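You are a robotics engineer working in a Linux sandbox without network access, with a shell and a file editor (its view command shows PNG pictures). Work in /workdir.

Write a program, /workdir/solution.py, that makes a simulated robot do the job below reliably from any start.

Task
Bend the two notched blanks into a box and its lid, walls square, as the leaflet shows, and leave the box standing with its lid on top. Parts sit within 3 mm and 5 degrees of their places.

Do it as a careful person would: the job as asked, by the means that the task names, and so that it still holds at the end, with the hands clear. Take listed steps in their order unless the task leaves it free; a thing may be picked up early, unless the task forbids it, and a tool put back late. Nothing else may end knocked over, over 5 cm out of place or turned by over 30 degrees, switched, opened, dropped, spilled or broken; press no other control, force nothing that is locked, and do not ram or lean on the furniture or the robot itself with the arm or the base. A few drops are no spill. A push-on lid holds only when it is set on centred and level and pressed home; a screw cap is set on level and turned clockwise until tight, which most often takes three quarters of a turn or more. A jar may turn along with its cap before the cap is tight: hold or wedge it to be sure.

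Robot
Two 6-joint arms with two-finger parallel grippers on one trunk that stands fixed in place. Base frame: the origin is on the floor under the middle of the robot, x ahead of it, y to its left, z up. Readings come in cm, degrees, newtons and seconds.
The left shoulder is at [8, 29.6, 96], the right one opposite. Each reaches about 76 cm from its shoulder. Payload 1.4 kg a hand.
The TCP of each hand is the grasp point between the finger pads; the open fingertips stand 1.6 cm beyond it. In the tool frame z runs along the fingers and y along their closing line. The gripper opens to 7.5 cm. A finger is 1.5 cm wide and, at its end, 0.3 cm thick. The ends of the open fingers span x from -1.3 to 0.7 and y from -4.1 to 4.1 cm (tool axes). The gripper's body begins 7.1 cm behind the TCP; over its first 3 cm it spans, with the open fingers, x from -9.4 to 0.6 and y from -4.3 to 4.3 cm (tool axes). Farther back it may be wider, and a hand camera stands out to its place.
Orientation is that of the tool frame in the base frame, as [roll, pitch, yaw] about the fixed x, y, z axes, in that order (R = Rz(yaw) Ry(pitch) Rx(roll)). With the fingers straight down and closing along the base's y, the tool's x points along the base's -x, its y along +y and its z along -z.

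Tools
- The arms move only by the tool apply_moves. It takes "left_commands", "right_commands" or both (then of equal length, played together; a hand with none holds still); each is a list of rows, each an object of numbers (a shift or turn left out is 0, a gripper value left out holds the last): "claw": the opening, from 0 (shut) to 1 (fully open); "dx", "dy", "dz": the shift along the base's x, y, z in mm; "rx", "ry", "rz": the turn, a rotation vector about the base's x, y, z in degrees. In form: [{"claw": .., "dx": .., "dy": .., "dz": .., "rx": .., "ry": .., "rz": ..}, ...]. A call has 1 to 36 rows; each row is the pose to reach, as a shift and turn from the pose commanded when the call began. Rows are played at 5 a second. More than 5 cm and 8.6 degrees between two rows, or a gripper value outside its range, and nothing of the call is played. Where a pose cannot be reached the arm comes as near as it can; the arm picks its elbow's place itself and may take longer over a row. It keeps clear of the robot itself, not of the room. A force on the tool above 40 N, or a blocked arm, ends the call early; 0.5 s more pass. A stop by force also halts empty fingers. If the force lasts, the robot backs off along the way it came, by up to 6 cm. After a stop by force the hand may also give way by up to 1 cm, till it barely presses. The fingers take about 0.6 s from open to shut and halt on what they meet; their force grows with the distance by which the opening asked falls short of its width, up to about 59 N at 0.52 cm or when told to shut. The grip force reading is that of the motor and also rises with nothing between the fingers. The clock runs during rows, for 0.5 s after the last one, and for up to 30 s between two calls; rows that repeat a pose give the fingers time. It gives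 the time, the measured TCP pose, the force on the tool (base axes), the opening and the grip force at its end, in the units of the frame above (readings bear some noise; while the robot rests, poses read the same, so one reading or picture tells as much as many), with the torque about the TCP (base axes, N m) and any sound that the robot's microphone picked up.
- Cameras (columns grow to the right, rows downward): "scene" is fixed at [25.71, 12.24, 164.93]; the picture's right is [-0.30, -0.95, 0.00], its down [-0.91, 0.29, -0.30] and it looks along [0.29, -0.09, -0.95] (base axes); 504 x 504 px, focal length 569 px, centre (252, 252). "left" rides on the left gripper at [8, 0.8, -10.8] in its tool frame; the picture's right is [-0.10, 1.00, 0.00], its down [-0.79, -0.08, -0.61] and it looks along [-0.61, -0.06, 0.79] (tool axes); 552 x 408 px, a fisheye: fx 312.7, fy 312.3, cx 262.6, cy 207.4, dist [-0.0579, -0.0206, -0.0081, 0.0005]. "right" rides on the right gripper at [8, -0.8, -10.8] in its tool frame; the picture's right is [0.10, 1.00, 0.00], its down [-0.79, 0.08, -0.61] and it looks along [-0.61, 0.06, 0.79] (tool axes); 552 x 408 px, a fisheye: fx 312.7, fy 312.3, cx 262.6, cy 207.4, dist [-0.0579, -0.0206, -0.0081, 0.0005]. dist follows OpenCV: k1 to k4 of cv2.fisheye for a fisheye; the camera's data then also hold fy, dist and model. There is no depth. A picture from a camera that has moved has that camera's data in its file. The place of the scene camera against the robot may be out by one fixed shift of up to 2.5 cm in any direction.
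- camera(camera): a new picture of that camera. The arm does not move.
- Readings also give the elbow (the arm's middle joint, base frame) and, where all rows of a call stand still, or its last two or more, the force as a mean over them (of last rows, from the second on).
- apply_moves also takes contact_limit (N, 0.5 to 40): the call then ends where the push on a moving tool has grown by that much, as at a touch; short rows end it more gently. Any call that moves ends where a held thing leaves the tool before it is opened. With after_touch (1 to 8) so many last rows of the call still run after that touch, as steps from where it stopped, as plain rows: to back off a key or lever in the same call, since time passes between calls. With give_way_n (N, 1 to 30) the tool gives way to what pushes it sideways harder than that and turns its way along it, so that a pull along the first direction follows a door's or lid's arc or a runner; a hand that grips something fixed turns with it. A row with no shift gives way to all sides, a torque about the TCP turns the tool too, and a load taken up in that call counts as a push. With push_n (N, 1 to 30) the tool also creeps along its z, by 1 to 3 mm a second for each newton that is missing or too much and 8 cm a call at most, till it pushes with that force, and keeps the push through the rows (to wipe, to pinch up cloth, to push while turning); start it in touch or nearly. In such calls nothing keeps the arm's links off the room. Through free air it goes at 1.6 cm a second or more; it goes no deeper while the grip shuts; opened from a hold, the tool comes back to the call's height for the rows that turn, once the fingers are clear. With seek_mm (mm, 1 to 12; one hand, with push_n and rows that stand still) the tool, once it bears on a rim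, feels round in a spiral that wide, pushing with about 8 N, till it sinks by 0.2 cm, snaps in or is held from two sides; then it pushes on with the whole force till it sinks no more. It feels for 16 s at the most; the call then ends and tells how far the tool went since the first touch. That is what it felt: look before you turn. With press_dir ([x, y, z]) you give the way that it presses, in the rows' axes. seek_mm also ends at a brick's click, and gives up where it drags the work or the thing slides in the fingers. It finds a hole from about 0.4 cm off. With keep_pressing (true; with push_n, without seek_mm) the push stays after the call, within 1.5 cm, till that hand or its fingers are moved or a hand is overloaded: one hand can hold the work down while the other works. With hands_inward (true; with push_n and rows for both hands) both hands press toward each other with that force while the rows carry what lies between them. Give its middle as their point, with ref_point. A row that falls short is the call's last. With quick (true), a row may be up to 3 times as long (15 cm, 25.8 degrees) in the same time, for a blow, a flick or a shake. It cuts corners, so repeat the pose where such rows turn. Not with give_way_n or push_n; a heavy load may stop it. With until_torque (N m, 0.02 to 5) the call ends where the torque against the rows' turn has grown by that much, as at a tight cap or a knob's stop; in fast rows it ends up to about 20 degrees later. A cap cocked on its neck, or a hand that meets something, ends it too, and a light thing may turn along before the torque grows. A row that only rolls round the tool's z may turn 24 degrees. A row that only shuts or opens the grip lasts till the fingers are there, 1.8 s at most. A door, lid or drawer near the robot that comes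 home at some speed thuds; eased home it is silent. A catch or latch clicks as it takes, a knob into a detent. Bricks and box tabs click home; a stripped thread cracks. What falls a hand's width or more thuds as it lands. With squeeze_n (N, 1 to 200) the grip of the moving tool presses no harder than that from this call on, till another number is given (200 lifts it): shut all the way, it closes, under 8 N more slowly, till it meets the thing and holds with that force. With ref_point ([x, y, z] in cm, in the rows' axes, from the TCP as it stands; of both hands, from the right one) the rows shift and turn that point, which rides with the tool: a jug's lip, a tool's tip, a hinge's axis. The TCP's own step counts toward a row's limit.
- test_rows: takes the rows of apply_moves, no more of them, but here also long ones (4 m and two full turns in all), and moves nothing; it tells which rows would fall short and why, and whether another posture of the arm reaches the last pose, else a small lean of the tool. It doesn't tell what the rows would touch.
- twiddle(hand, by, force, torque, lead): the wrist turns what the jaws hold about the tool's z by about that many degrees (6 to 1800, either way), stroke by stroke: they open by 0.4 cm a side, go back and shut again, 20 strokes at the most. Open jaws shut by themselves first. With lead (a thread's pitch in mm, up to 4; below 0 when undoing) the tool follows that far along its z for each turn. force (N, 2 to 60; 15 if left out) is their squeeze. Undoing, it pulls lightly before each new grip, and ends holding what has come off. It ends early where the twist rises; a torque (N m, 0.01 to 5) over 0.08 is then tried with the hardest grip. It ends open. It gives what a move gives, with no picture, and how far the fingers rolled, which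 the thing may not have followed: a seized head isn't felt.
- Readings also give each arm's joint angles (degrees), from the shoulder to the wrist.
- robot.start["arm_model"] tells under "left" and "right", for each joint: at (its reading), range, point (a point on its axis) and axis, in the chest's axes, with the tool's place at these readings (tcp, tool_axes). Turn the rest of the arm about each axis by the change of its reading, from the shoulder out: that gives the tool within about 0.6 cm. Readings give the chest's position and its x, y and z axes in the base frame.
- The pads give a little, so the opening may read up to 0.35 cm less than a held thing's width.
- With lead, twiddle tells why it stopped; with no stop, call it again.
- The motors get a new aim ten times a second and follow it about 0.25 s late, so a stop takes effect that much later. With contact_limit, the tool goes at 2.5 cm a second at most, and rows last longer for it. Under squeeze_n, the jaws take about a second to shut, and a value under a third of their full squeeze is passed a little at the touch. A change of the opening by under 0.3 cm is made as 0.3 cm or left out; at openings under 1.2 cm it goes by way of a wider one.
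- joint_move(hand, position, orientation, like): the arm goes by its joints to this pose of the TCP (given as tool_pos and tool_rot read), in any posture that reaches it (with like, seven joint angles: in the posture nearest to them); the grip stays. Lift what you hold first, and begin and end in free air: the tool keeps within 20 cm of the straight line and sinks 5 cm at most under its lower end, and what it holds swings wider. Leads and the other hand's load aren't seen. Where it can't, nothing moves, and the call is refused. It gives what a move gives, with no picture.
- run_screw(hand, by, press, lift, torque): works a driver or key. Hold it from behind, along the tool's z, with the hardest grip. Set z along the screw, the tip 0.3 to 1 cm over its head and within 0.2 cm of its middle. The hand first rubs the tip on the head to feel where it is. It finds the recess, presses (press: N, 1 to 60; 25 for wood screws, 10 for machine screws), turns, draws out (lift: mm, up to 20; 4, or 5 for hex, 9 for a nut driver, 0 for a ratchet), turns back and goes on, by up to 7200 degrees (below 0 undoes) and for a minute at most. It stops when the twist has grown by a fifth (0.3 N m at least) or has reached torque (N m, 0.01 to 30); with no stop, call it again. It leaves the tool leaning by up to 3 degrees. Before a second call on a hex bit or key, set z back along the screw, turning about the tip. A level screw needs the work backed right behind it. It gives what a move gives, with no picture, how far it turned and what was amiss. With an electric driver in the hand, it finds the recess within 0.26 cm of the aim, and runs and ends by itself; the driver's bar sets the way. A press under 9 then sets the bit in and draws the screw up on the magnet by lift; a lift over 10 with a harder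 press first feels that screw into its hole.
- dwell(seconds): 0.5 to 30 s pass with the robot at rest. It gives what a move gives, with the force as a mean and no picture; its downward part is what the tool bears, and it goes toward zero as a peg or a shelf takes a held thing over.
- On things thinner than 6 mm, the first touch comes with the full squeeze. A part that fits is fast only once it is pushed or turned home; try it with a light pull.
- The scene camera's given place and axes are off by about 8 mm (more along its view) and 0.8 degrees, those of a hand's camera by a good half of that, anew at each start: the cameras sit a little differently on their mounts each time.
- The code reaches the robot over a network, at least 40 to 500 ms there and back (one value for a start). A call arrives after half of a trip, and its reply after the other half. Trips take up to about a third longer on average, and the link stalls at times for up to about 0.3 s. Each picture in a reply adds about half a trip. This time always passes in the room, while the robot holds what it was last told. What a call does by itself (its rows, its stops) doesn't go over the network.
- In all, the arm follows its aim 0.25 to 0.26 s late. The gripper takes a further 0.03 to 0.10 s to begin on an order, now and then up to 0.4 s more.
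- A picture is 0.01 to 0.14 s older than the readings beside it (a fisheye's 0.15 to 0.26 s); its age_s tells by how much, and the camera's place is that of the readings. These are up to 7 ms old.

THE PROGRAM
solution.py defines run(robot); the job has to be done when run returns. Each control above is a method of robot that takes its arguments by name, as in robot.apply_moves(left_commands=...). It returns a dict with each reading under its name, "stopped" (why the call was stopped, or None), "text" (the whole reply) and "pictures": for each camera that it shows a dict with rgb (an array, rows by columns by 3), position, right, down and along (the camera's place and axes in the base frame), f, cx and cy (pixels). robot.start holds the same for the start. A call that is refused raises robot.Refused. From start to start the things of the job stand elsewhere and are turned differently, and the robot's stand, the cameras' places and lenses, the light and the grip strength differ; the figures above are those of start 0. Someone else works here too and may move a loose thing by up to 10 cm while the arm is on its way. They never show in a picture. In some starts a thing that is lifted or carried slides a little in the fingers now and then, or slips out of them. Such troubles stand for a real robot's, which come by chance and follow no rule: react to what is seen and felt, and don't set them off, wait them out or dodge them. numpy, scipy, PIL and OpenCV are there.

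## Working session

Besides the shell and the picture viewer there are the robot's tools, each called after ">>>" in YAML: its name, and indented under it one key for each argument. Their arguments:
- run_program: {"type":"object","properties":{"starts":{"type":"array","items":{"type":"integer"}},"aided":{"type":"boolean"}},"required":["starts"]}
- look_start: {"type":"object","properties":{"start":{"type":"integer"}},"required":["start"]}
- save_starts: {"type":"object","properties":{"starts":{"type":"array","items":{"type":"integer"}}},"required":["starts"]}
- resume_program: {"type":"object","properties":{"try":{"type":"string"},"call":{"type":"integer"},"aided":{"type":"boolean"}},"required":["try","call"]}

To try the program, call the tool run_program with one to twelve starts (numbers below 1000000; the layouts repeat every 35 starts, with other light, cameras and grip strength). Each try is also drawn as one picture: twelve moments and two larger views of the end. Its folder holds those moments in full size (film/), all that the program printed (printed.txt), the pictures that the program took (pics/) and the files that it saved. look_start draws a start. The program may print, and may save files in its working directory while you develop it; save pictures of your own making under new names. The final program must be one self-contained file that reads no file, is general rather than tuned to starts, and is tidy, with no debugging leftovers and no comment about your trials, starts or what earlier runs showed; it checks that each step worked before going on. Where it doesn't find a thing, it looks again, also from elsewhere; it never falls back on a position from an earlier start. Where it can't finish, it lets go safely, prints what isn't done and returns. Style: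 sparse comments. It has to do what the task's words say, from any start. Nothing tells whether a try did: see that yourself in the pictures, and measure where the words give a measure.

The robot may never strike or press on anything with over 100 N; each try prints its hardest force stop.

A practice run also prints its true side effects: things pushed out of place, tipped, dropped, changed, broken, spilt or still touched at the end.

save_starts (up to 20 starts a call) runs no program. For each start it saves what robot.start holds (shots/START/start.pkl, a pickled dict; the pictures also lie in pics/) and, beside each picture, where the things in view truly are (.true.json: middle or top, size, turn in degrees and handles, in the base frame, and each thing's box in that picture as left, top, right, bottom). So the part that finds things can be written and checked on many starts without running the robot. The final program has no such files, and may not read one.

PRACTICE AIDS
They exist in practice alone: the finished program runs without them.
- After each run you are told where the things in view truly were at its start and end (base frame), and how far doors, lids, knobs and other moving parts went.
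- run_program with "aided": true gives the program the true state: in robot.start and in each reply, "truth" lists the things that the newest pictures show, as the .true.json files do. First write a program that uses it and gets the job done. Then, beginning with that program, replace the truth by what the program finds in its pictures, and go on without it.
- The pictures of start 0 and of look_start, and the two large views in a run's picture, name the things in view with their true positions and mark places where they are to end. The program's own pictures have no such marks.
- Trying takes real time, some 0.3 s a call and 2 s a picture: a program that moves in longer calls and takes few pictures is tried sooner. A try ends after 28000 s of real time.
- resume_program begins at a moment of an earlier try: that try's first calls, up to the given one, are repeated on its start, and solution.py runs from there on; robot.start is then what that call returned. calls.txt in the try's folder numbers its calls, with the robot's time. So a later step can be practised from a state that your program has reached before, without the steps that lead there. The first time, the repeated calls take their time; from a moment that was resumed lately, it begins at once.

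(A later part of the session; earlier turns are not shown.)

View /workdir/tmp/m.png

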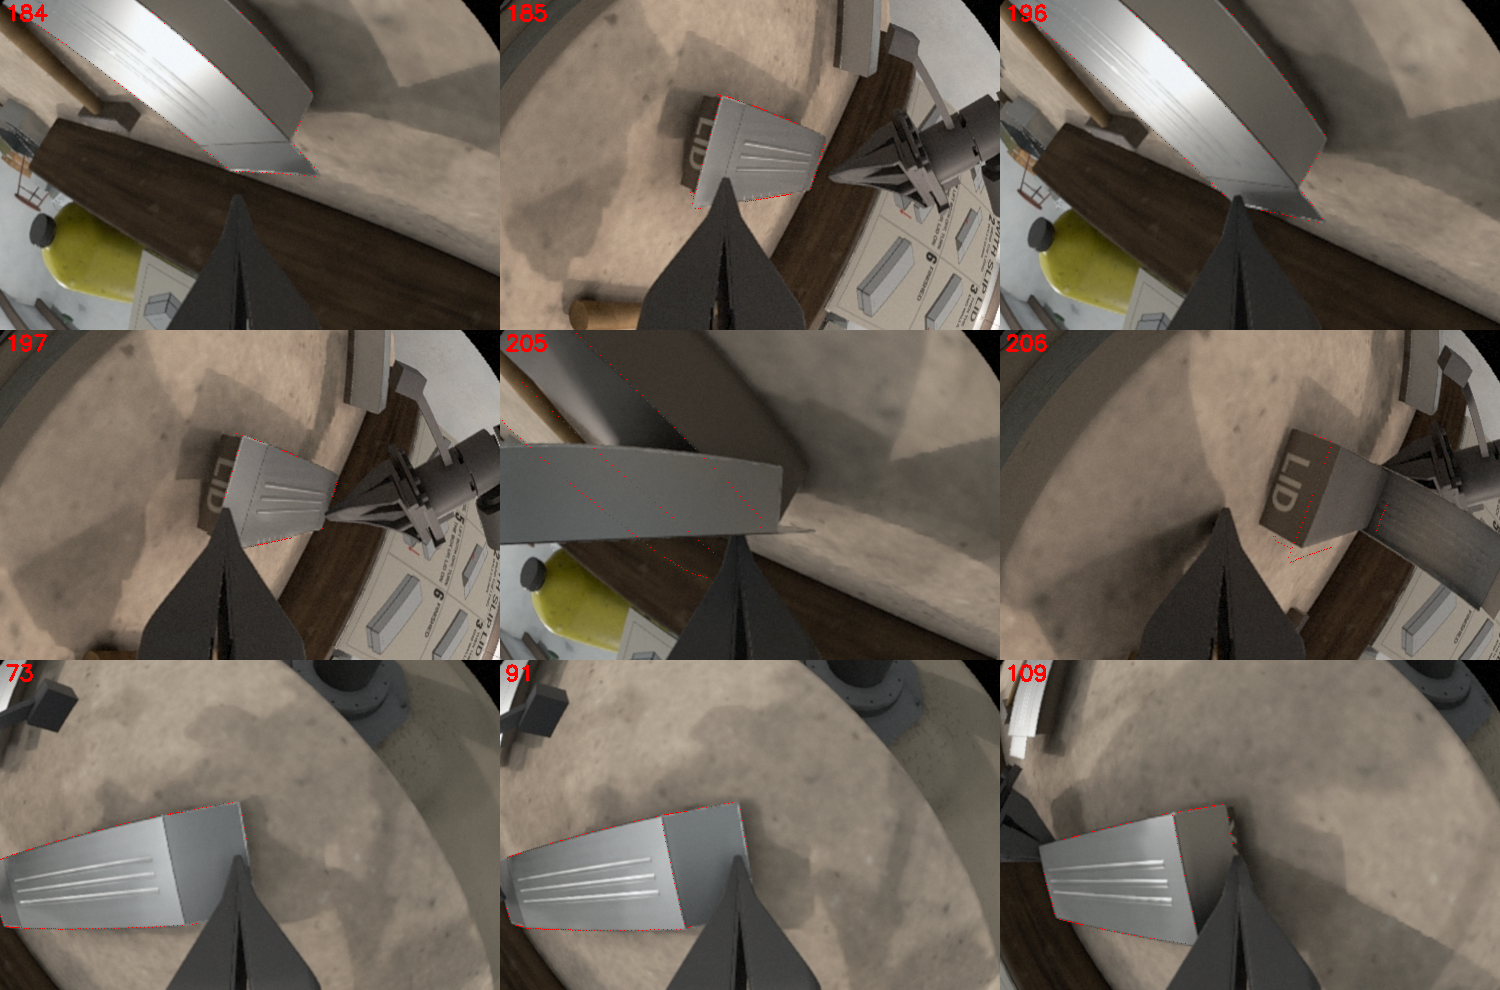

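```bash
cd /workdir && wc -l src/*.py dev/* && cat src/a_geom.py src/b_arm.py
```

```text
   89 src/a_geom.py
  171 src/b_arm.py
  131 src/c_vision.py
  207 src/d_tray.py
  223 src/e_world.py
  130 src/f_plan.py
  215 src/g_job.py
    9 dev/build.sh
   36 dev/devlog.py
   13 dev/e1.py
   12 dev/e2.py
   18 dev/e3.py
   27 dev/e4.py
   22 dev/e5.py
   16 dev/e6.py
    8 dev/e7.py
    3 dev/e8.py
   59 dev/lib0.py
    4 dev/show.sh
   46 dev/tools.py
   47 dev/vis0.py
 1486 total
"""Folds two tin blanks over their blocks, turns the box up and puts the lid on it."""
import copy

import cv2
import numpy as np
from scipy.ndimage import map_coordinates
from scipy.spatial.distance import cdist
from scipy.spatial.transform import Rotation

# Lengths are in cm, angles in degrees, poses are 4 x 4 matrices. Most helpers also take stacks of them.


class Trouble(Exception):
    """A step went wrong."""


def vec(*v):
    return np.array(v, float)


def norm(v):
    return np.linalg.norm(v, axis=-1)


def unit(v):
    return v / (norm(v)[..., None] + 1e-12)


def rot(v):
    v = np.radians(np.asarray(v, float))
    K, t = np.cross(np.eye(3), unit(v)[..., None, :]), norm(v)[..., None, None]
    return np.eye(3) + np.sin(t) * K + (1 - np.cos(t)) * K @ K


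def frame(p=(0, 0, 0), R=np.eye(3)):
    p = np.asarray(p, float)
    T = np.zeros(np.broadcast_shapes(p.shape[:-1], R.shape[:-2]) + (4, 4))
    T[..., :3, :3], T[..., :3, 3], T[..., 3, 3] = R, p, 1
    return T


def shift(x=0.0, y=0.0, z=0.0):
    return frame(np.stack(np.broadcast_arrays(x, y, z), -1))


def turn(x=0.0, y=0.0, z=0.0):
    return frame(R=rot(np.stack(np.broadcast_arrays(x, y, z), -1)))


inv = np.linalg.inv


def apply(T, P):
    P = np.asarray(P, float)
    if P.ndim == 1:
        return T[..., :3, :3] @ P + T[..., :3, 3]
    return P @ np.swapaxes(T[..., :3, :3], -1, -2) + T[..., None, :3, 3]


def nudge(T, x):
    """T turned by x[:3] about its own origin and shifted by x[3:6], in the outer axes."""
    return frame(T[..., :3, 3] + x[..., 3:6], rot(x[..., :3]) @ T[..., :3, :3])


def between(A, B):
    return np.r_[Rotation.from_matrix(B[:3, :3] @ A[:3, :3].T).as_rotvec(degrees=True), B[:3, 3] - A[:3, 3]]


def line(A, B, step=1.0):
    d = between(A, B)
    n = int(max(norm(d[3:]), norm(d[:3]) / 4) / step) + 1
    return nudge(A, d * np.arange(1, n + 1)[:, None] / n)


def heading(T):
    return np.degrees(np.arctan2(T[1, 0], T[0, 0]))


def slant(T):
    return np.degrees(np.arccos(min(abs(T[2, 2]), 1)))


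def lack(value, wanted):
    """0 where the value is as large as wanted, 1 where it is 0, and steeply more below."""
    return np.maximum(1 - value / wanted, 0) ** 2 + 30 * np.maximum(-value / wanted, 0)


UP = vec(0, 0, 1)
DOWN = turn(y=180)


# ---------------------------------------------------------------- arms

STIFFNESS = vec(320, 320, 300, 13, 14, 10.4)  # of the motors, N m / rad
FLEX = 0.16  # what the links yield unread, as a share of what the motors yield
TIP_MIDDLE = vec(0.1, 0, 1.55)


class Arm:
    """One arm. `aim` is the commanded pose; `offsets` and `local` take readings to true poses."""

    def __init__(self, rig, side):
        self.rig, self.side = rig, side
        self.sign = 1 if side == "left" else -1
        model = rig.robot.start["arm_model"][side]
        used = norm(np.array(model["axis"])) > 0.5
        chest = frame(rig.state["chest position"], np.array(rig.state["chest axes"], float).T)
        self.zero = np.array(model["at"], float)[used]
        self.limits = np.array(model["range"], float)[used]
        self.points = apply(chest, np.array(model["point"])[used])
        self.axes = unit(np.array(model["axis"], float)[used] @ chest[:3, :3].T)
        self.read()
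        self.first = self.aim = self.seen_at = self.reading
        self.offsets, self.local = np.zeros(6), np.zeros(6)
        self.mount = self.given_mount = self.view = None
        self.adrift = False

    def read(self):
        s = self.rig.state
        R = Rotation.from_euler("xyz", s[self.side + "_tool_rot"], degrees=True).as_matrix()
        self.reading = frame(s[self.side + "_tool_pos"], R)

    @property
    def gap(self):
        return float(self.rig.state[self.side + "_finger_gap"])

    @property
    def force(self):
        s = self.rig.state
        return np.array(s.get(self.side + "_mean force", s[self.side + "_force"]), float)

    @property
    def lead(self):
        return self.solve(self.aim)[0] - self.solve(self.reading)[0]

    @property
    def joints(self):
        return self.solve(self.reading)[0] + self.offsets - FLEX * self.lead

    @property
    def pose(self):
        return nudge(self.chain(self.joints)[0], self.local)

    def chain(self, q):
        """The tool's pose and each joint's point and axis at these angles."""
        T, points, axes = frame(np.zeros(q.shape[:-1] + (3,))), [], []
        for i, (p, a) in enumerate(zip(self.points, self.axes)):
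            points.append(apply(T, p))
            axes.append(T[..., :3, :3] @ a)
            R = rot(a * (q[..., i, None] - self.zero[i]))
            T = T @ frame(p - R @ p, R)
        return T @ self.first, np.stack(points, -2), np.stack(axes, -2)

    def solve(self, T):
        """Joint angles for a pose, and their least distance from a limit (negative: out of reach)."""
        P, A = self.points, self.axes
        ahead, M = np.cross(A[1], UP), T @ inv(self.first)
        wrist = P[5] + A[5] * ((P[4] - P[5]) @ A[5])
        w = apply(M, wrist) - P[0]
        swing = np.angle((w @ ahead + 1j * (w @ A[1])) / ((wrist - P[0]) @ ahead + 1j * ((wrist - P[0]) @ A[1])))
        back = rot(UP * -np.degrees(swing)[..., None])
        R, w = back @ M[..., :3, :3], (back @ w[..., None])[..., 0]

        def flat(v):
            return v @ ahead + 1j * (v @ UP)

        pitch = -np.angle(flat(R @ A[5]) / flat(A[5]))
        yaw = (np.arcsin(np.clip(R @ A[5] @ A[1], -1, 1)) - np.arcsin(A[5] @ A[1])) * np.sign(np.cross(A[4], A[5]) @ A[1])
        rest = rot(A[4] * -np.degrees(yaw)[..., None]) @ rot(A[1] * -np.degrees(pitch)[..., None]) @ R @ A[4]
        roll = np.arctan2(rest @ np.cross(A[5], A[4]), rest @ A[4])
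        upper, fore = flat(P[2] - P[1]), flat(P[3] - P[2])
        span = flat(w) - flat(wrist - P[3]) * np.exp(-1j * pitch) - flat(P[1] - P[0])
        cosine = (abs(span) ** 2 - abs(upper) ** 2 - abs(fore) ** 2) / (2 * abs(upper) * abs(fore))
        bend = np.arccos(np.clip(cosine, -1, 1))
        elbow = bend + np.angle(fore / upper)
        lift = -np.angle(span / (upper + fore * np.exp(-1j * elbow)))
        q = self.zero + np.degrees(np.stack([swing * A[0, 2], lift, elbow, pitch - lift - elbow, yaw, roll], -1))
        q = (q + 180) % 360 - 180
        room = np.minimum(q - self.limits[:, 0], self.limits[:, 1] - q).min(-1)
        return q, np.minimum(room, np.where(cosine < 1, np.degrees(bend) - 20, -20 * cosine))

    def levers(self, q):
        """Each joint's torque per newton at the fingertips."""
        T, points, axes = self.chain(q)
        return np.cross(axes, apply(T, TIP_MIDDLE)[..., None, :] - points) / 100

    def yielding(self, q, force):
        """How far each joint's aim has to lead for the fingertips to push with this force."""
        return np.degrees((self.levers(q) * force[..., None, :]).sum(-1) / STIFFNESS) * (1 + FLEX)

    def effort(self):
        """The force at the fingertips that the joints' lead stands for, with their friction."""
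        weight = 1 / vec(1, 1.5, 1.5, 0.2, 0.15, 0.1)
        return np.linalg.lstsq(self.levers(self.joints) * weight[:, None], np.radians(self.lead) * STIFFNESS * weight, rcond=None)[0]

    def aims(self, T, force=None):
        """The poses to command for these true poses."""
        q = self.solve(nudge(T, -self.local))[0]
        return self.chain(q - self.offsets + (0 if force is None else self.yielding(q, force)))[0]

    def go(self, T, force=None, **options):
        return self.rig.move({self: self.aims(T, force).reshape(-1, 4, 4)}, **options)

    def slide(self, T, step=1.0, **options):
        """A straight move through free air."""
        return self.go(line(self.pose, T, step), **options)

    def settle(self, T, within=0.07, tries=3):
        """Moves on until the tool is there, as friction leaves it short of its aim."""
        for _ in range(tries):
            e = between(self.pose, T)
            if np.abs(e[3:]).max() < within and np.abs(e[:3]).max() < 8 * within:
                break
            self.rig.move({self: [nudge(self.aim, 0.8 * e)]})

    def jaws(self, gap, **options):
        return self.rig.move({self: [self.aim]}, gap=gap, **options)


class Rig:
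    def __init__(self, robot):
        self.robot = robot
        self.state = dict(robot.start)
        self.left, self.right = self.arms = Arm(self, "left"), Arm(self, "right")

    def other(self, arm):
        return self.right if arm is self.left else self.left

    def move(self, paths, step=4.5, rows=1, gap=None, **options):
        """Plays the paths (arm: aims) together; tells whether they ran to their ends."""
        plans = {}
        for arm, path in paths.items():
            plans[arm], last = [], arm.aim
            for T in path:
                d = between(last, T)
                n = max(int(max(norm(d[:3]) / 8, norm(d[3:]) / step)) + 1, rows)
                plans[arm] += [nudge(last, d * (i + 1) / n) for i in range(n)]
                last = T
        count = max(map(len, plans.values())) + 2
        for first in range(0, count, 36):
            commands, ends = {}, {}
            for arm, plan in plans.items():
                played = commands[arm.side + "_commands"] = []
                for i in range(first, min(first + 36, count)):
                    ends[arm] = plan[min(i, len(plan) - 1)]
                    d = between(arm.aim, ends[arm]) * vec(1, 1, 1, 10, 10, 10)
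                    played.append(dict(zip(("rx", "ry", "rz", "dx", "dy", "dz"), d.tolist())))
                    if gap is not None:
                        played[-1]["claw"] = float(np.clip(gap / 7.5, 0, 1))
            reply = self.robot.apply_moves(**commands, **options)
            self.state = {**{key: value for key, value in self.state.items() if "mean" not in key}, **reply}
            for arm in self.arms:
                arm.read()
            short = [arm for arm in plans if any(key.startswith(arm.side + " hand out of reach") for key in reply)]
            for arm in plans:
                halted = bool(reply["stopped"]) or arm in short
                arm.aim, arm.adrift = arm.reading if halted else ends[arm], arm.adrift or halted
            if reply["stopped"] or short:
                return False
        return True
```

```bash
cd /workdir && cat src/c_vision.py src/d_tray.py
```

```text
# ---------------------------------------------------------------- pictures

class View:
    """A picture with its lens; `pose` takes camera axes to the frame of the readings."""

    def __init__(self, picture):
        self.data = picture
        u, _, vt = np.linalg.svd(np.stack([picture[k] for k in ("right", "down", "along")], 1))
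        self.pose = frame(picture["position"], u @ vt)
        rgb = picture["rgb"].astype("f4")
        self.grey = cv2.GaussianBlur(rgb.mean(2), (0, 0), 0.5)
        self.warmth = cv2.GaussianBlur(np.log((rgb[..., 0] + 8) / (rgb[..., 2] + 8)), (0, 0), 0.9)
        self.hidden = np.zeros(self.grey.shape, "u1")
        if picture.get("model") == "fisheye":
            v, u = np.indices(self.grey.shape)
            self.hidden[np.hypot(u - picture["cx"], v - picture["cy"]) > 0.88 * picture["f"]] = 1

    def pixels(self, Q):
        d = self.data
        x, y, z = Q[..., 0], Q[..., 1], Q[..., 2]
        if d.get("model") == "fisheye":
            r = np.hypot(x, y) + 1e-12
            t = np.minimum(np.arctan2(r, z), 1.35)
            k, t2 = d["dist"], t * t
            s = t * (1 + t2 * (k[0] + t2 * (k[1] + t2 * (k[2] + t2 * k[3])))) / r
        else:
            s = 1 / np.maximum(z, 1e-3)
        return np.stack([d["cx"] + d["f"] * s * x, d["cy"] + d.get("fy", d["f"]) * s * y], -1)

    def project(self, P):
        return self.pixels(apply(inv(self.pose), P))

    def normals(self, Q, along):
        u = self.pixels(Q)
        d = unit(self.pixels(Q + 0.01 * along) - u)
        return u, np.c_[-d[:, 1], d[:, 0]]

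    def hide(self, pieces, grow):
        """Marks the outlines of convex pieces, given in camera axes, as not to be used."""
        for Q in pieces:
            Q = Q[Q[:, 2] > 0.5]
            if len(Q) > 2:
                hull = cv2.convexHull(np.round(self.pixels(Q)).astype("i4"))
                cv2.fillPoly(self.hidden, [hull], 1)
                cv2.polylines(self.hidden, [hull], True, 1, 2 * grow + 1)


def sample(image, u, order=1, outside=None):
    mode = dict(mode="nearest") if outside is None else dict(cval=outside)
    return map_coordinates(image, [u[..., 1], u[..., 0]], order=order, **mode)


def peaks(strength, steps):
    """Place and height of each row's highest value, to a fraction of a step."""
    i, k = np.arange(len(strength)), np.clip(strength.argmax(1), 1, len(steps) - 2)
    a, b, c = strength[i, k - 1], strength[i, k], strength[i, k + 1]
    part = np.clip(0.5 * (a - c) / (np.minimum(a - 2 * b + c, 0) - 1e-9), -1, 1)
    return steps[k] + part * (steps[1] - steps[0]), b


def slopes(f, n, h=1e-3):
    r = f(np.zeros(n))
    return r, np.stack([(f(h * e) - r) / h for e in np.eye(n)], 1)


# ---------------------------------------------------------------- the gripper's shape

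FRONT, TIP = 0.62, 1.5


def finger_outer(z):
    return 0.287 + 0.175 * (TIP - z) + 0.238 * np.maximum(0, -1.18 - z)


def finger_back(z):
    return -0.618 - 0.98 * (1.3 - z) + 0.0373 * z * z


def finger_outline(gap):
    """Points and directions along the fingers' outline, as the hand's own camera sees it."""
    points, along = [], []
    for s in (-1, 1):
        curves = ((lambda z: np.c_[FRONT + 0 * z, s * (gap / 2 + finger_outer(z)), z], np.arange(1.3, -5.1, -0.2), s),
                  (lambda z: np.c_[finger_back(z), s * (gap / 2 + 0.034 - 0.054 * z), z], np.arange(0.9, -3, -0.2), -s))
        for curve, z, way in curves:
            points.append(curve(z))
            along.append(way * unit(curve(z + 0.01) - curve(z)))
        points.append([(FRONT, s * (gap / 2 + y), TIP) for y in (0.07, 0.09, 0.11)])
        along.append([(0, -1, 0)] * 3)
    return np.vstack(points), np.vstack(along)


def cuboid(x, y, z):
    return np.array([(a, b, c) for a in np.linspace(*x, 4) for b in np.linspace(*y, 4) for c in np.linspace(*z, 4)])


def gripper_pieces(gap):
    """Convex pieces of fingers and body in the tool frame."""
    pieces = []
    for s in (-1, 1):
        for span in ((1.6, -1.18), (-1.18, -5.3), (-5.3, -7.1)):
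            pieces.append(np.array([(x, s * (gap / 2 + y), z) for z in np.linspace(*span, 4)
                                    for x, y in ((FRONT, 0), (FRONT, min(finger_outer(z), 2.5)), (finger_back(z) - 0.1, 0))]))
    return pieces + [cuboid((-9.4, 0.9), (-5, 5), (-10, -6.6))]


def find_mount(view, given, gap):
    """The camera's true pose in the tool frame, from where it sees the fingers; None if unclear."""
    P, along = finger_outline(gap)
    Q = apply(inv(given), P)
    _, n = view.normals(Q, along @ given[:3, :3])
    grid = np.arange(-1.8, 1.81, 0.12)
    moves = np.stack(np.meshgrid(grid, grid, np.arange(-2, 2.01, 0.4)), -1).reshape(-1, 3)
    u, log = view.pixels(Q[None, ::2] - moves[:, None]), np.log(view.grey + 5)
    score = np.minimum(sample(log, u + 3 * n[::2], 0) - sample(log, u - 3 * n[::2], 0), 0.8).mean(1)
    x = np.r_[0, 0, 0, given[:3, :3] @ moves[score.argmax()]]
    prior = 1 / vec(0.3, 0.3, 0.3, 0.6, 0.6, 0.6) ** 2
    for reach in (7, 5, 3, 3, 2, 2, 2):
        T = nudge(given, x)
        u, n = view.normals(apply(inv(T), P), along @ T[:3, :3])
        steps = np.arange(-reach - 1, reach + 1.01, 0.5)
        grey = sample(view.grey, u[:, None] + n[:, None] * steps[:, None])
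        off, rise = peaks(grey[:, 2:] - grey[:, :-2], steps[1:-1])
        r, J = slopes(lambda d: ((view.pixels(apply(inv(nudge(given, x + d)), P)) - u) * n).sum(1) - off, 6)
        w = 2.0 * (rise > 8) / (1 + (r / (0.25 * reach)) ** 2)
        x = x - np.linalg.solve(J.T @ (J * w[:, None]) + np.diag(prior), J.T @ (w * r) + prior * x)
    good = (np.abs(r) < 0.6) & (rise > 8)
    tips = ((np.abs(r) < 1) & (rise > 6))[P[:, 2] == TIP].reshape(2, 3).sum(1)
    return nudge(given, x) if good.mean() > 0.55 and tips.min() >= 2 else None


# ---------------------------------------------------------------- the blanks

SHEET = 0.07
FAR, LEFT, NEAR, RIGHT = range(4)
OUTWARD = np.array([(1, 0, 0), (0, 1, 0), (-1, 0, 0), (0, -1, 0)], float)
HINGE = np.cross(UP, OUTWARD)


class Tray:
    """A blank: its floor is the x-y plane of `pose`, and its four flaps fold toward -z."""

    def __init__(self, name, length, width, wall, block_height):
        self.name, self.wall, self.block_height = name, wall, block_height
        self.reach = vec(length, width, length, width) / 2
        self.span = vec(width, length, width, length) / 2
        self.angles = np.zeros(4)
        self.pose = self.vacated = None
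        self.torque = 0.07 * self.span
        rows = []
        for i, span in enumerate(self.span):
            for u in np.arange(0.25 - span, span - 0.2, 0.25):
                rows += [(i, u, wall, 0), (i, u, 0, 2)]
            rows += [(i, s * span, r, s) for r in np.arange(0.3, wall - 0.15, 0.2) for s in (-1, 1)]
        rows = np.array(sorted(rows, key=lambda row: (row[0], row[3])))
        self.flap, self.u, self.r = rows[:, 0].astype(int), rows[:, 1], rows[:, 2]
        self.kind = rows[:, 3].astype(int)
        self.edge = 4 * self.flap + self.kind + 1

    @property
    def block(self):
        """The pose of the top of its forming block."""
        return self.pose if self.vacated is None else self.vacated

    def axes(self, angles):
        """Each flap's direction from its hinge, and its outer normal."""
        c, s = np.cos(np.radians(angles))[:, None], np.sin(np.radians(angles))[:, None]
        return c * OUTWARD - s * UP, s * OUTWARD + c * UP

    def points(self, angles):
        i = self.flap
        return self.reach[i, None] * OUTWARD[i] + self.u[:, None] * HINGE[i] + self.r[:, None] * self.axes(angles)[0][i]

    def plates(self, angles):
        """Middle and half sides of the floor and the flaps."""
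        way = self.axes(angles)[0] * self.wall / 2
        return [(0 * UP, self.reach[0] * OUTWARD[0], self.reach[1] * OUTWARD[1])] + [
            (self.reach[i] * OUTWARD[i] + way[i], way[i], self.span[i] * HINGE[i]) for i in range(4)]

    def corners(self):
        return apply(self.pose, [c + s * a + t * b for c, a, b in self.plates(self.angles) for s in (-1, 1) for t in (-1, 1)])

    def block_plates(self):
        x, y, z = (self.reach[0] - 0.1) * OUTWARD[0], (self.reach[1] - 0.1) * OUTWARD[1], UP * (self.block_height / 2 - 0.05)
        middle = -UP * (self.block_height / 2 + 0.05)
        return [(middle + s * n, a, b) for n, a, b in ((x, y, z), (y, x, z), (z, x, y)) for s in (-1, 1)]


def placed(T, plates):
    return [(apply(T, c), T[:3, :3] @ a, T[:3, :3] @ b) for c, a, b in plates]


def blocked(Q, plates, slack):
    """Which of these points, in camera axes, lie behind one of the plates."""
    hit, distance = np.zeros(len(Q), bool), np.linalg.norm(Q, axis=1)
    for c, a, b in plates:
        n = unit(np.cross(a, b))
        t = (c @ n) / (Q @ n + 1e-9)
        X = t[:, None] * Q - c
        hit |= ((t > 0) & ((1 - t) * distance > 0.35) & (np.abs(X @ unit(a)) < np.linalg.norm(a) + slack)
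                & (np.abs(X @ unit(b)) < np.linalg.norm(b) + slack))
    return hit


def visible_edges(view, tray, T, angles, others):
    """The tray's edge samples that the view shows: index, thickness offset, pixel, outward normal."""
    X = inv(view.pose) @ T
    i, kind = tray.flap, tray.kind
    way, face = (v[i] for v in tray.axes(angles))
    fold, side = (kind == 2)[:, None], (np.abs(kind) == 1)[:, None]
    Q = apply(X, tray.points(angles))
    sight = unit(-Q) @ X[:3, :3]
    along = np.where(side, way, HINGE[i])
    outward = np.where(fold, unit(face + UP), np.where(side, kind[:, None] * HINGE[i], way))
    across = np.cross(along, sight)
    across *= np.sign((across * outward).sum(1))[:, None]
    extra = SHEET / 2 * np.where(fold, face + UP, face * np.sign((face * across).sum(1))[:, None])
    Q = Q + extra @ X[:3, :3].T
    u, n = view.normals(Q, along @ X[:3, :3].T)
    n *= np.sign(((view.pixels(Q + 0.01 * across @ X[:3, :3].T) - u) * n).sum(1))[:, None]
    seen = (sample(view.hidden, u, 0, 1) == 0) & (np.abs((along * sight).sum(1)) < 0.93)
    seen &= (kind != 2) | ((angles[i] > 25) & (np.maximum(sight[:, 2], (sight * face).sum(1)) > 0.05))
    seen &= ~blocked(Q, placed(X, tray.plates(angles)), -0.02) & ~blocked(Q, placed(inv(view.pose), others), 0.1)
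    return np.flatnonzero(seen), extra[seen], u[seen], n[seen]


def edge_strength(view, u, n, steps):
    """How strongly brightness and colour change at each step along the normals."""
    line = u[:, None] + n[:, None] * np.r_[steps[0] - 0.5, steps, steps[-1] + 0.5][:, None]
    grey, warmth = sample(view.grey, line), sample(view.warmth, line)
    light = np.abs(grey[:, 2:] - grey[:, :-2]) / (grey.mean(1, keepdims=True) + 25)
    return light + np.maximum(warmth[:, 2:] - warmth[:, :-2], 0)


def misses(view, tray, T, angles, edges):
    """How the samples move along their normals as the tray's pose and angles change."""
    index, extra, u, n = edges

    def across(d):
        Q = apply(inv(view.pose) @ nudge(T, d), tray.points(angles + d[6:])[index] + extra)
        return (view.pixels(Q) * n).sum(1)

    return slopes(across, 10)[1]


def rough_fits(view, tray, spread, others):
    """Changes of pose and angles, drawn from their spread, that lay many samples on edges."""
    edges = visible_edges(view, tray, tray.pose, tray.angles, others)
    if len(edges[0]) < 25:
        return []
    J, root = misses(view, tray, tray.pose, tray.angles, edges), np.linalg.cholesky(spread)
    steps, rng, fits = np.arange(-60, 60.1, 0.5), np.random.default_rng(0), []
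    strength = np.minimum(edge_strength(view, edges[2], edges[3], steps), 0.15).astype("f4")
    wide = np.sqrt(((J @ root) ** 2).sum(1).mean())
    for blur in (0.6, 0.25):
        z = 1.3 * rng.standard_normal((600, 10))
        for shrink in (1, 0.6, 0.35, 0.2, 0.1):
            width = 2 * max(1, blur * shrink * wide)
            soft = cv2.GaussianBlur(cv2.dilate(strength, np.ones((1, 2 * int(width / 2) + 1))), (0, 1), width / 2)
            at = np.clip(np.round(z @ (J @ root).T * 2).astype(int) + 120, 0, 240)
            best = z[np.argsort((z * z).sum(1) * 0.0005 - soft[np.arange(len(J)), at].mean(1))[:15]]
            z = np.vstack([best, np.repeat(best, 39, 0) + 0.5 * shrink * rng.standard_normal((585, 10))])
        fits.append(root @ z[0])
    return fits


def swung_flaps(view, tray, x, doubt, others):
    """The change x with each doubtful flap swung to where its edges show best."""
    x, steps = x.copy(), np.arange(-1.5, 1.6, 0.5)
    for flap in np.flatnonzero(doubt > 4):
        scores = {}
        for angle in range(0, 94, 3):
            x[6 + flap] = change = angle - tray.angles[flap]
            if abs(change) < 4 * doubt[flap]:
                index, _, u, n = visible_edges(view, tray, nudge(tray.pose, x), tray.angles + x[6:], others)
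                own = (tray.flap[index] == flap) & (tray.kind[index] != 2)
                strength = edge_strength(view, u[own], n[own], steps).max(1)
                scores[change] = (np.minimum(strength / 0.05, 2) - 1).sum() - 0.5 * (change / doubt[flap]) ** 2
        x[6 + flap] = max(scores, key=scores.get, default=0)
    return x


def fit_tray(view, tray, T, spread, others=(), x=np.zeros(10), reaches=(7, 5, 4, 3, 2, 2, 1.5)):
    """Lays the tray's edges on the picture's. Returns the change of pose and angles, the picture's
    information about it, and the share and number of the visible samples that found an edge."""
    prior = inv(spread)
    for reach in reaches:
        pose, angles = nudge(T, x), tray.angles + x[6:]
        edges = index, _, u, n = visible_edges(view, tray, pose, angles, others)
        if len(index) < 25:
            return x, np.zeros((10, 10)), 0.0, 0
        steps = np.arange(-reach - 0.5, reach + 0.51, 0.5)
        close = (tray.edge[index, None] == tray.edge[index]) & (np.abs(index[:, None] - index) <= 2)
        strength = close @ edge_strength(view, u, n, steps) / close.sum(1, keepdims=True)
        off, height = peaks(np.sqrt(strength) * np.exp(-0.25 * (steps / (reach + 1)) ** 2), steps)
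        clear = (height > 0.17) & (np.abs(off) < reach + 0.2)
        trust = clear * np.minimum(height / 0.3, 1) ** 2
        # Samples on one edge share their errors, so a long edge counts for less than its length.
        trust = trust / (0.15 + 0.08 * np.bincount(tray.edge[index], trust, 16)[tray.edge[index]])
        J, d = misses(view, tray, pose, angles, edges), np.zeros(10)
        for scale in (0.6, 0.35, 0.25, 0.25):
            w = trust / (1 + ((J @ d - off) / max(scale * reach, 0.5)) ** 2)
            information = J.T @ (J * w[:, None])
            d = np.linalg.solve(information + prior, J.T @ (w * off) - prior @ x)
        x = x + d
    found = clear & (np.abs(J @ d - off) < 0.9)
    return x, information, found.mean(), int(found.sum())


def search(view, tray, height):
    """Likely places of the tray's top outline at this height, anywhere on the near part of the bench."""
    cell = 0.3
    X, Y = np.meshgrid(np.arange(12, 78, cell), np.arange(-52, 52, cell), indexing="ij")
    u = view.project(np.stack([X, Y, X * 0 + height], -1))
    usable = cv2.erode((sample(view.hidden, u, 0, 1) == 0).astype("u1"), np.ones((5, 5), "u1"))
    light, warmth = (np.gradient(cv2.GaussianBlur(sample(m, u), (0, 0), 1.0)) for m in (np.log(view.grey + 20), view.warmth))
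    outline = (tray.kind == 2) == (tray.angles[tray.flap] > 30)
    P = tray.points(tray.angles)[outline]
    normal = np.where((np.abs(tray.kind) == 1)[:, None], tray.kind[:, None] * HINGE[tray.flap], OUTWARD[tray.flap])[outline]
    best = []
    for yaw in range(-90, 90, 4):
        R, score = rot((0, 0, yaw)), 0
        for out in OUTWARD:
            a, b, _ = R @ out
            edge = (np.minimum(np.abs(a * light[0] + b * light[1]) / 0.06, 1)
                    + np.clip((a * warmth[0] + b * warmth[1]) / 0.025, -1, 1)) / 2
            kernel = np.zeros((81, 81), "f4")
            np.add.at(kernel, tuple(np.round(P[normal @ out > 0.5] @ R.T / cell).astype(int).T[:2] + 40), 1 / len(P))
            score = score + cv2.filter2D(np.where(usable, edge, 0.2).astype("f4"), -1, kernel, borderType=cv2.BORDER_CONSTANT)
        k = np.unravel_index(score.argmax(), score.shape)
        best.append((float(score[k]), shift(X[k], Y[k], height) @ turn(z=yaw)))
    poses = []
    for score, T in sorted(best, key=lambda b: -b[0]):
        if score > 0.3 and all(np.linalg.norm(between(T, other)[3:]) > 2 for other in poses):
            poses.append(T)
    return poses[:3]
```

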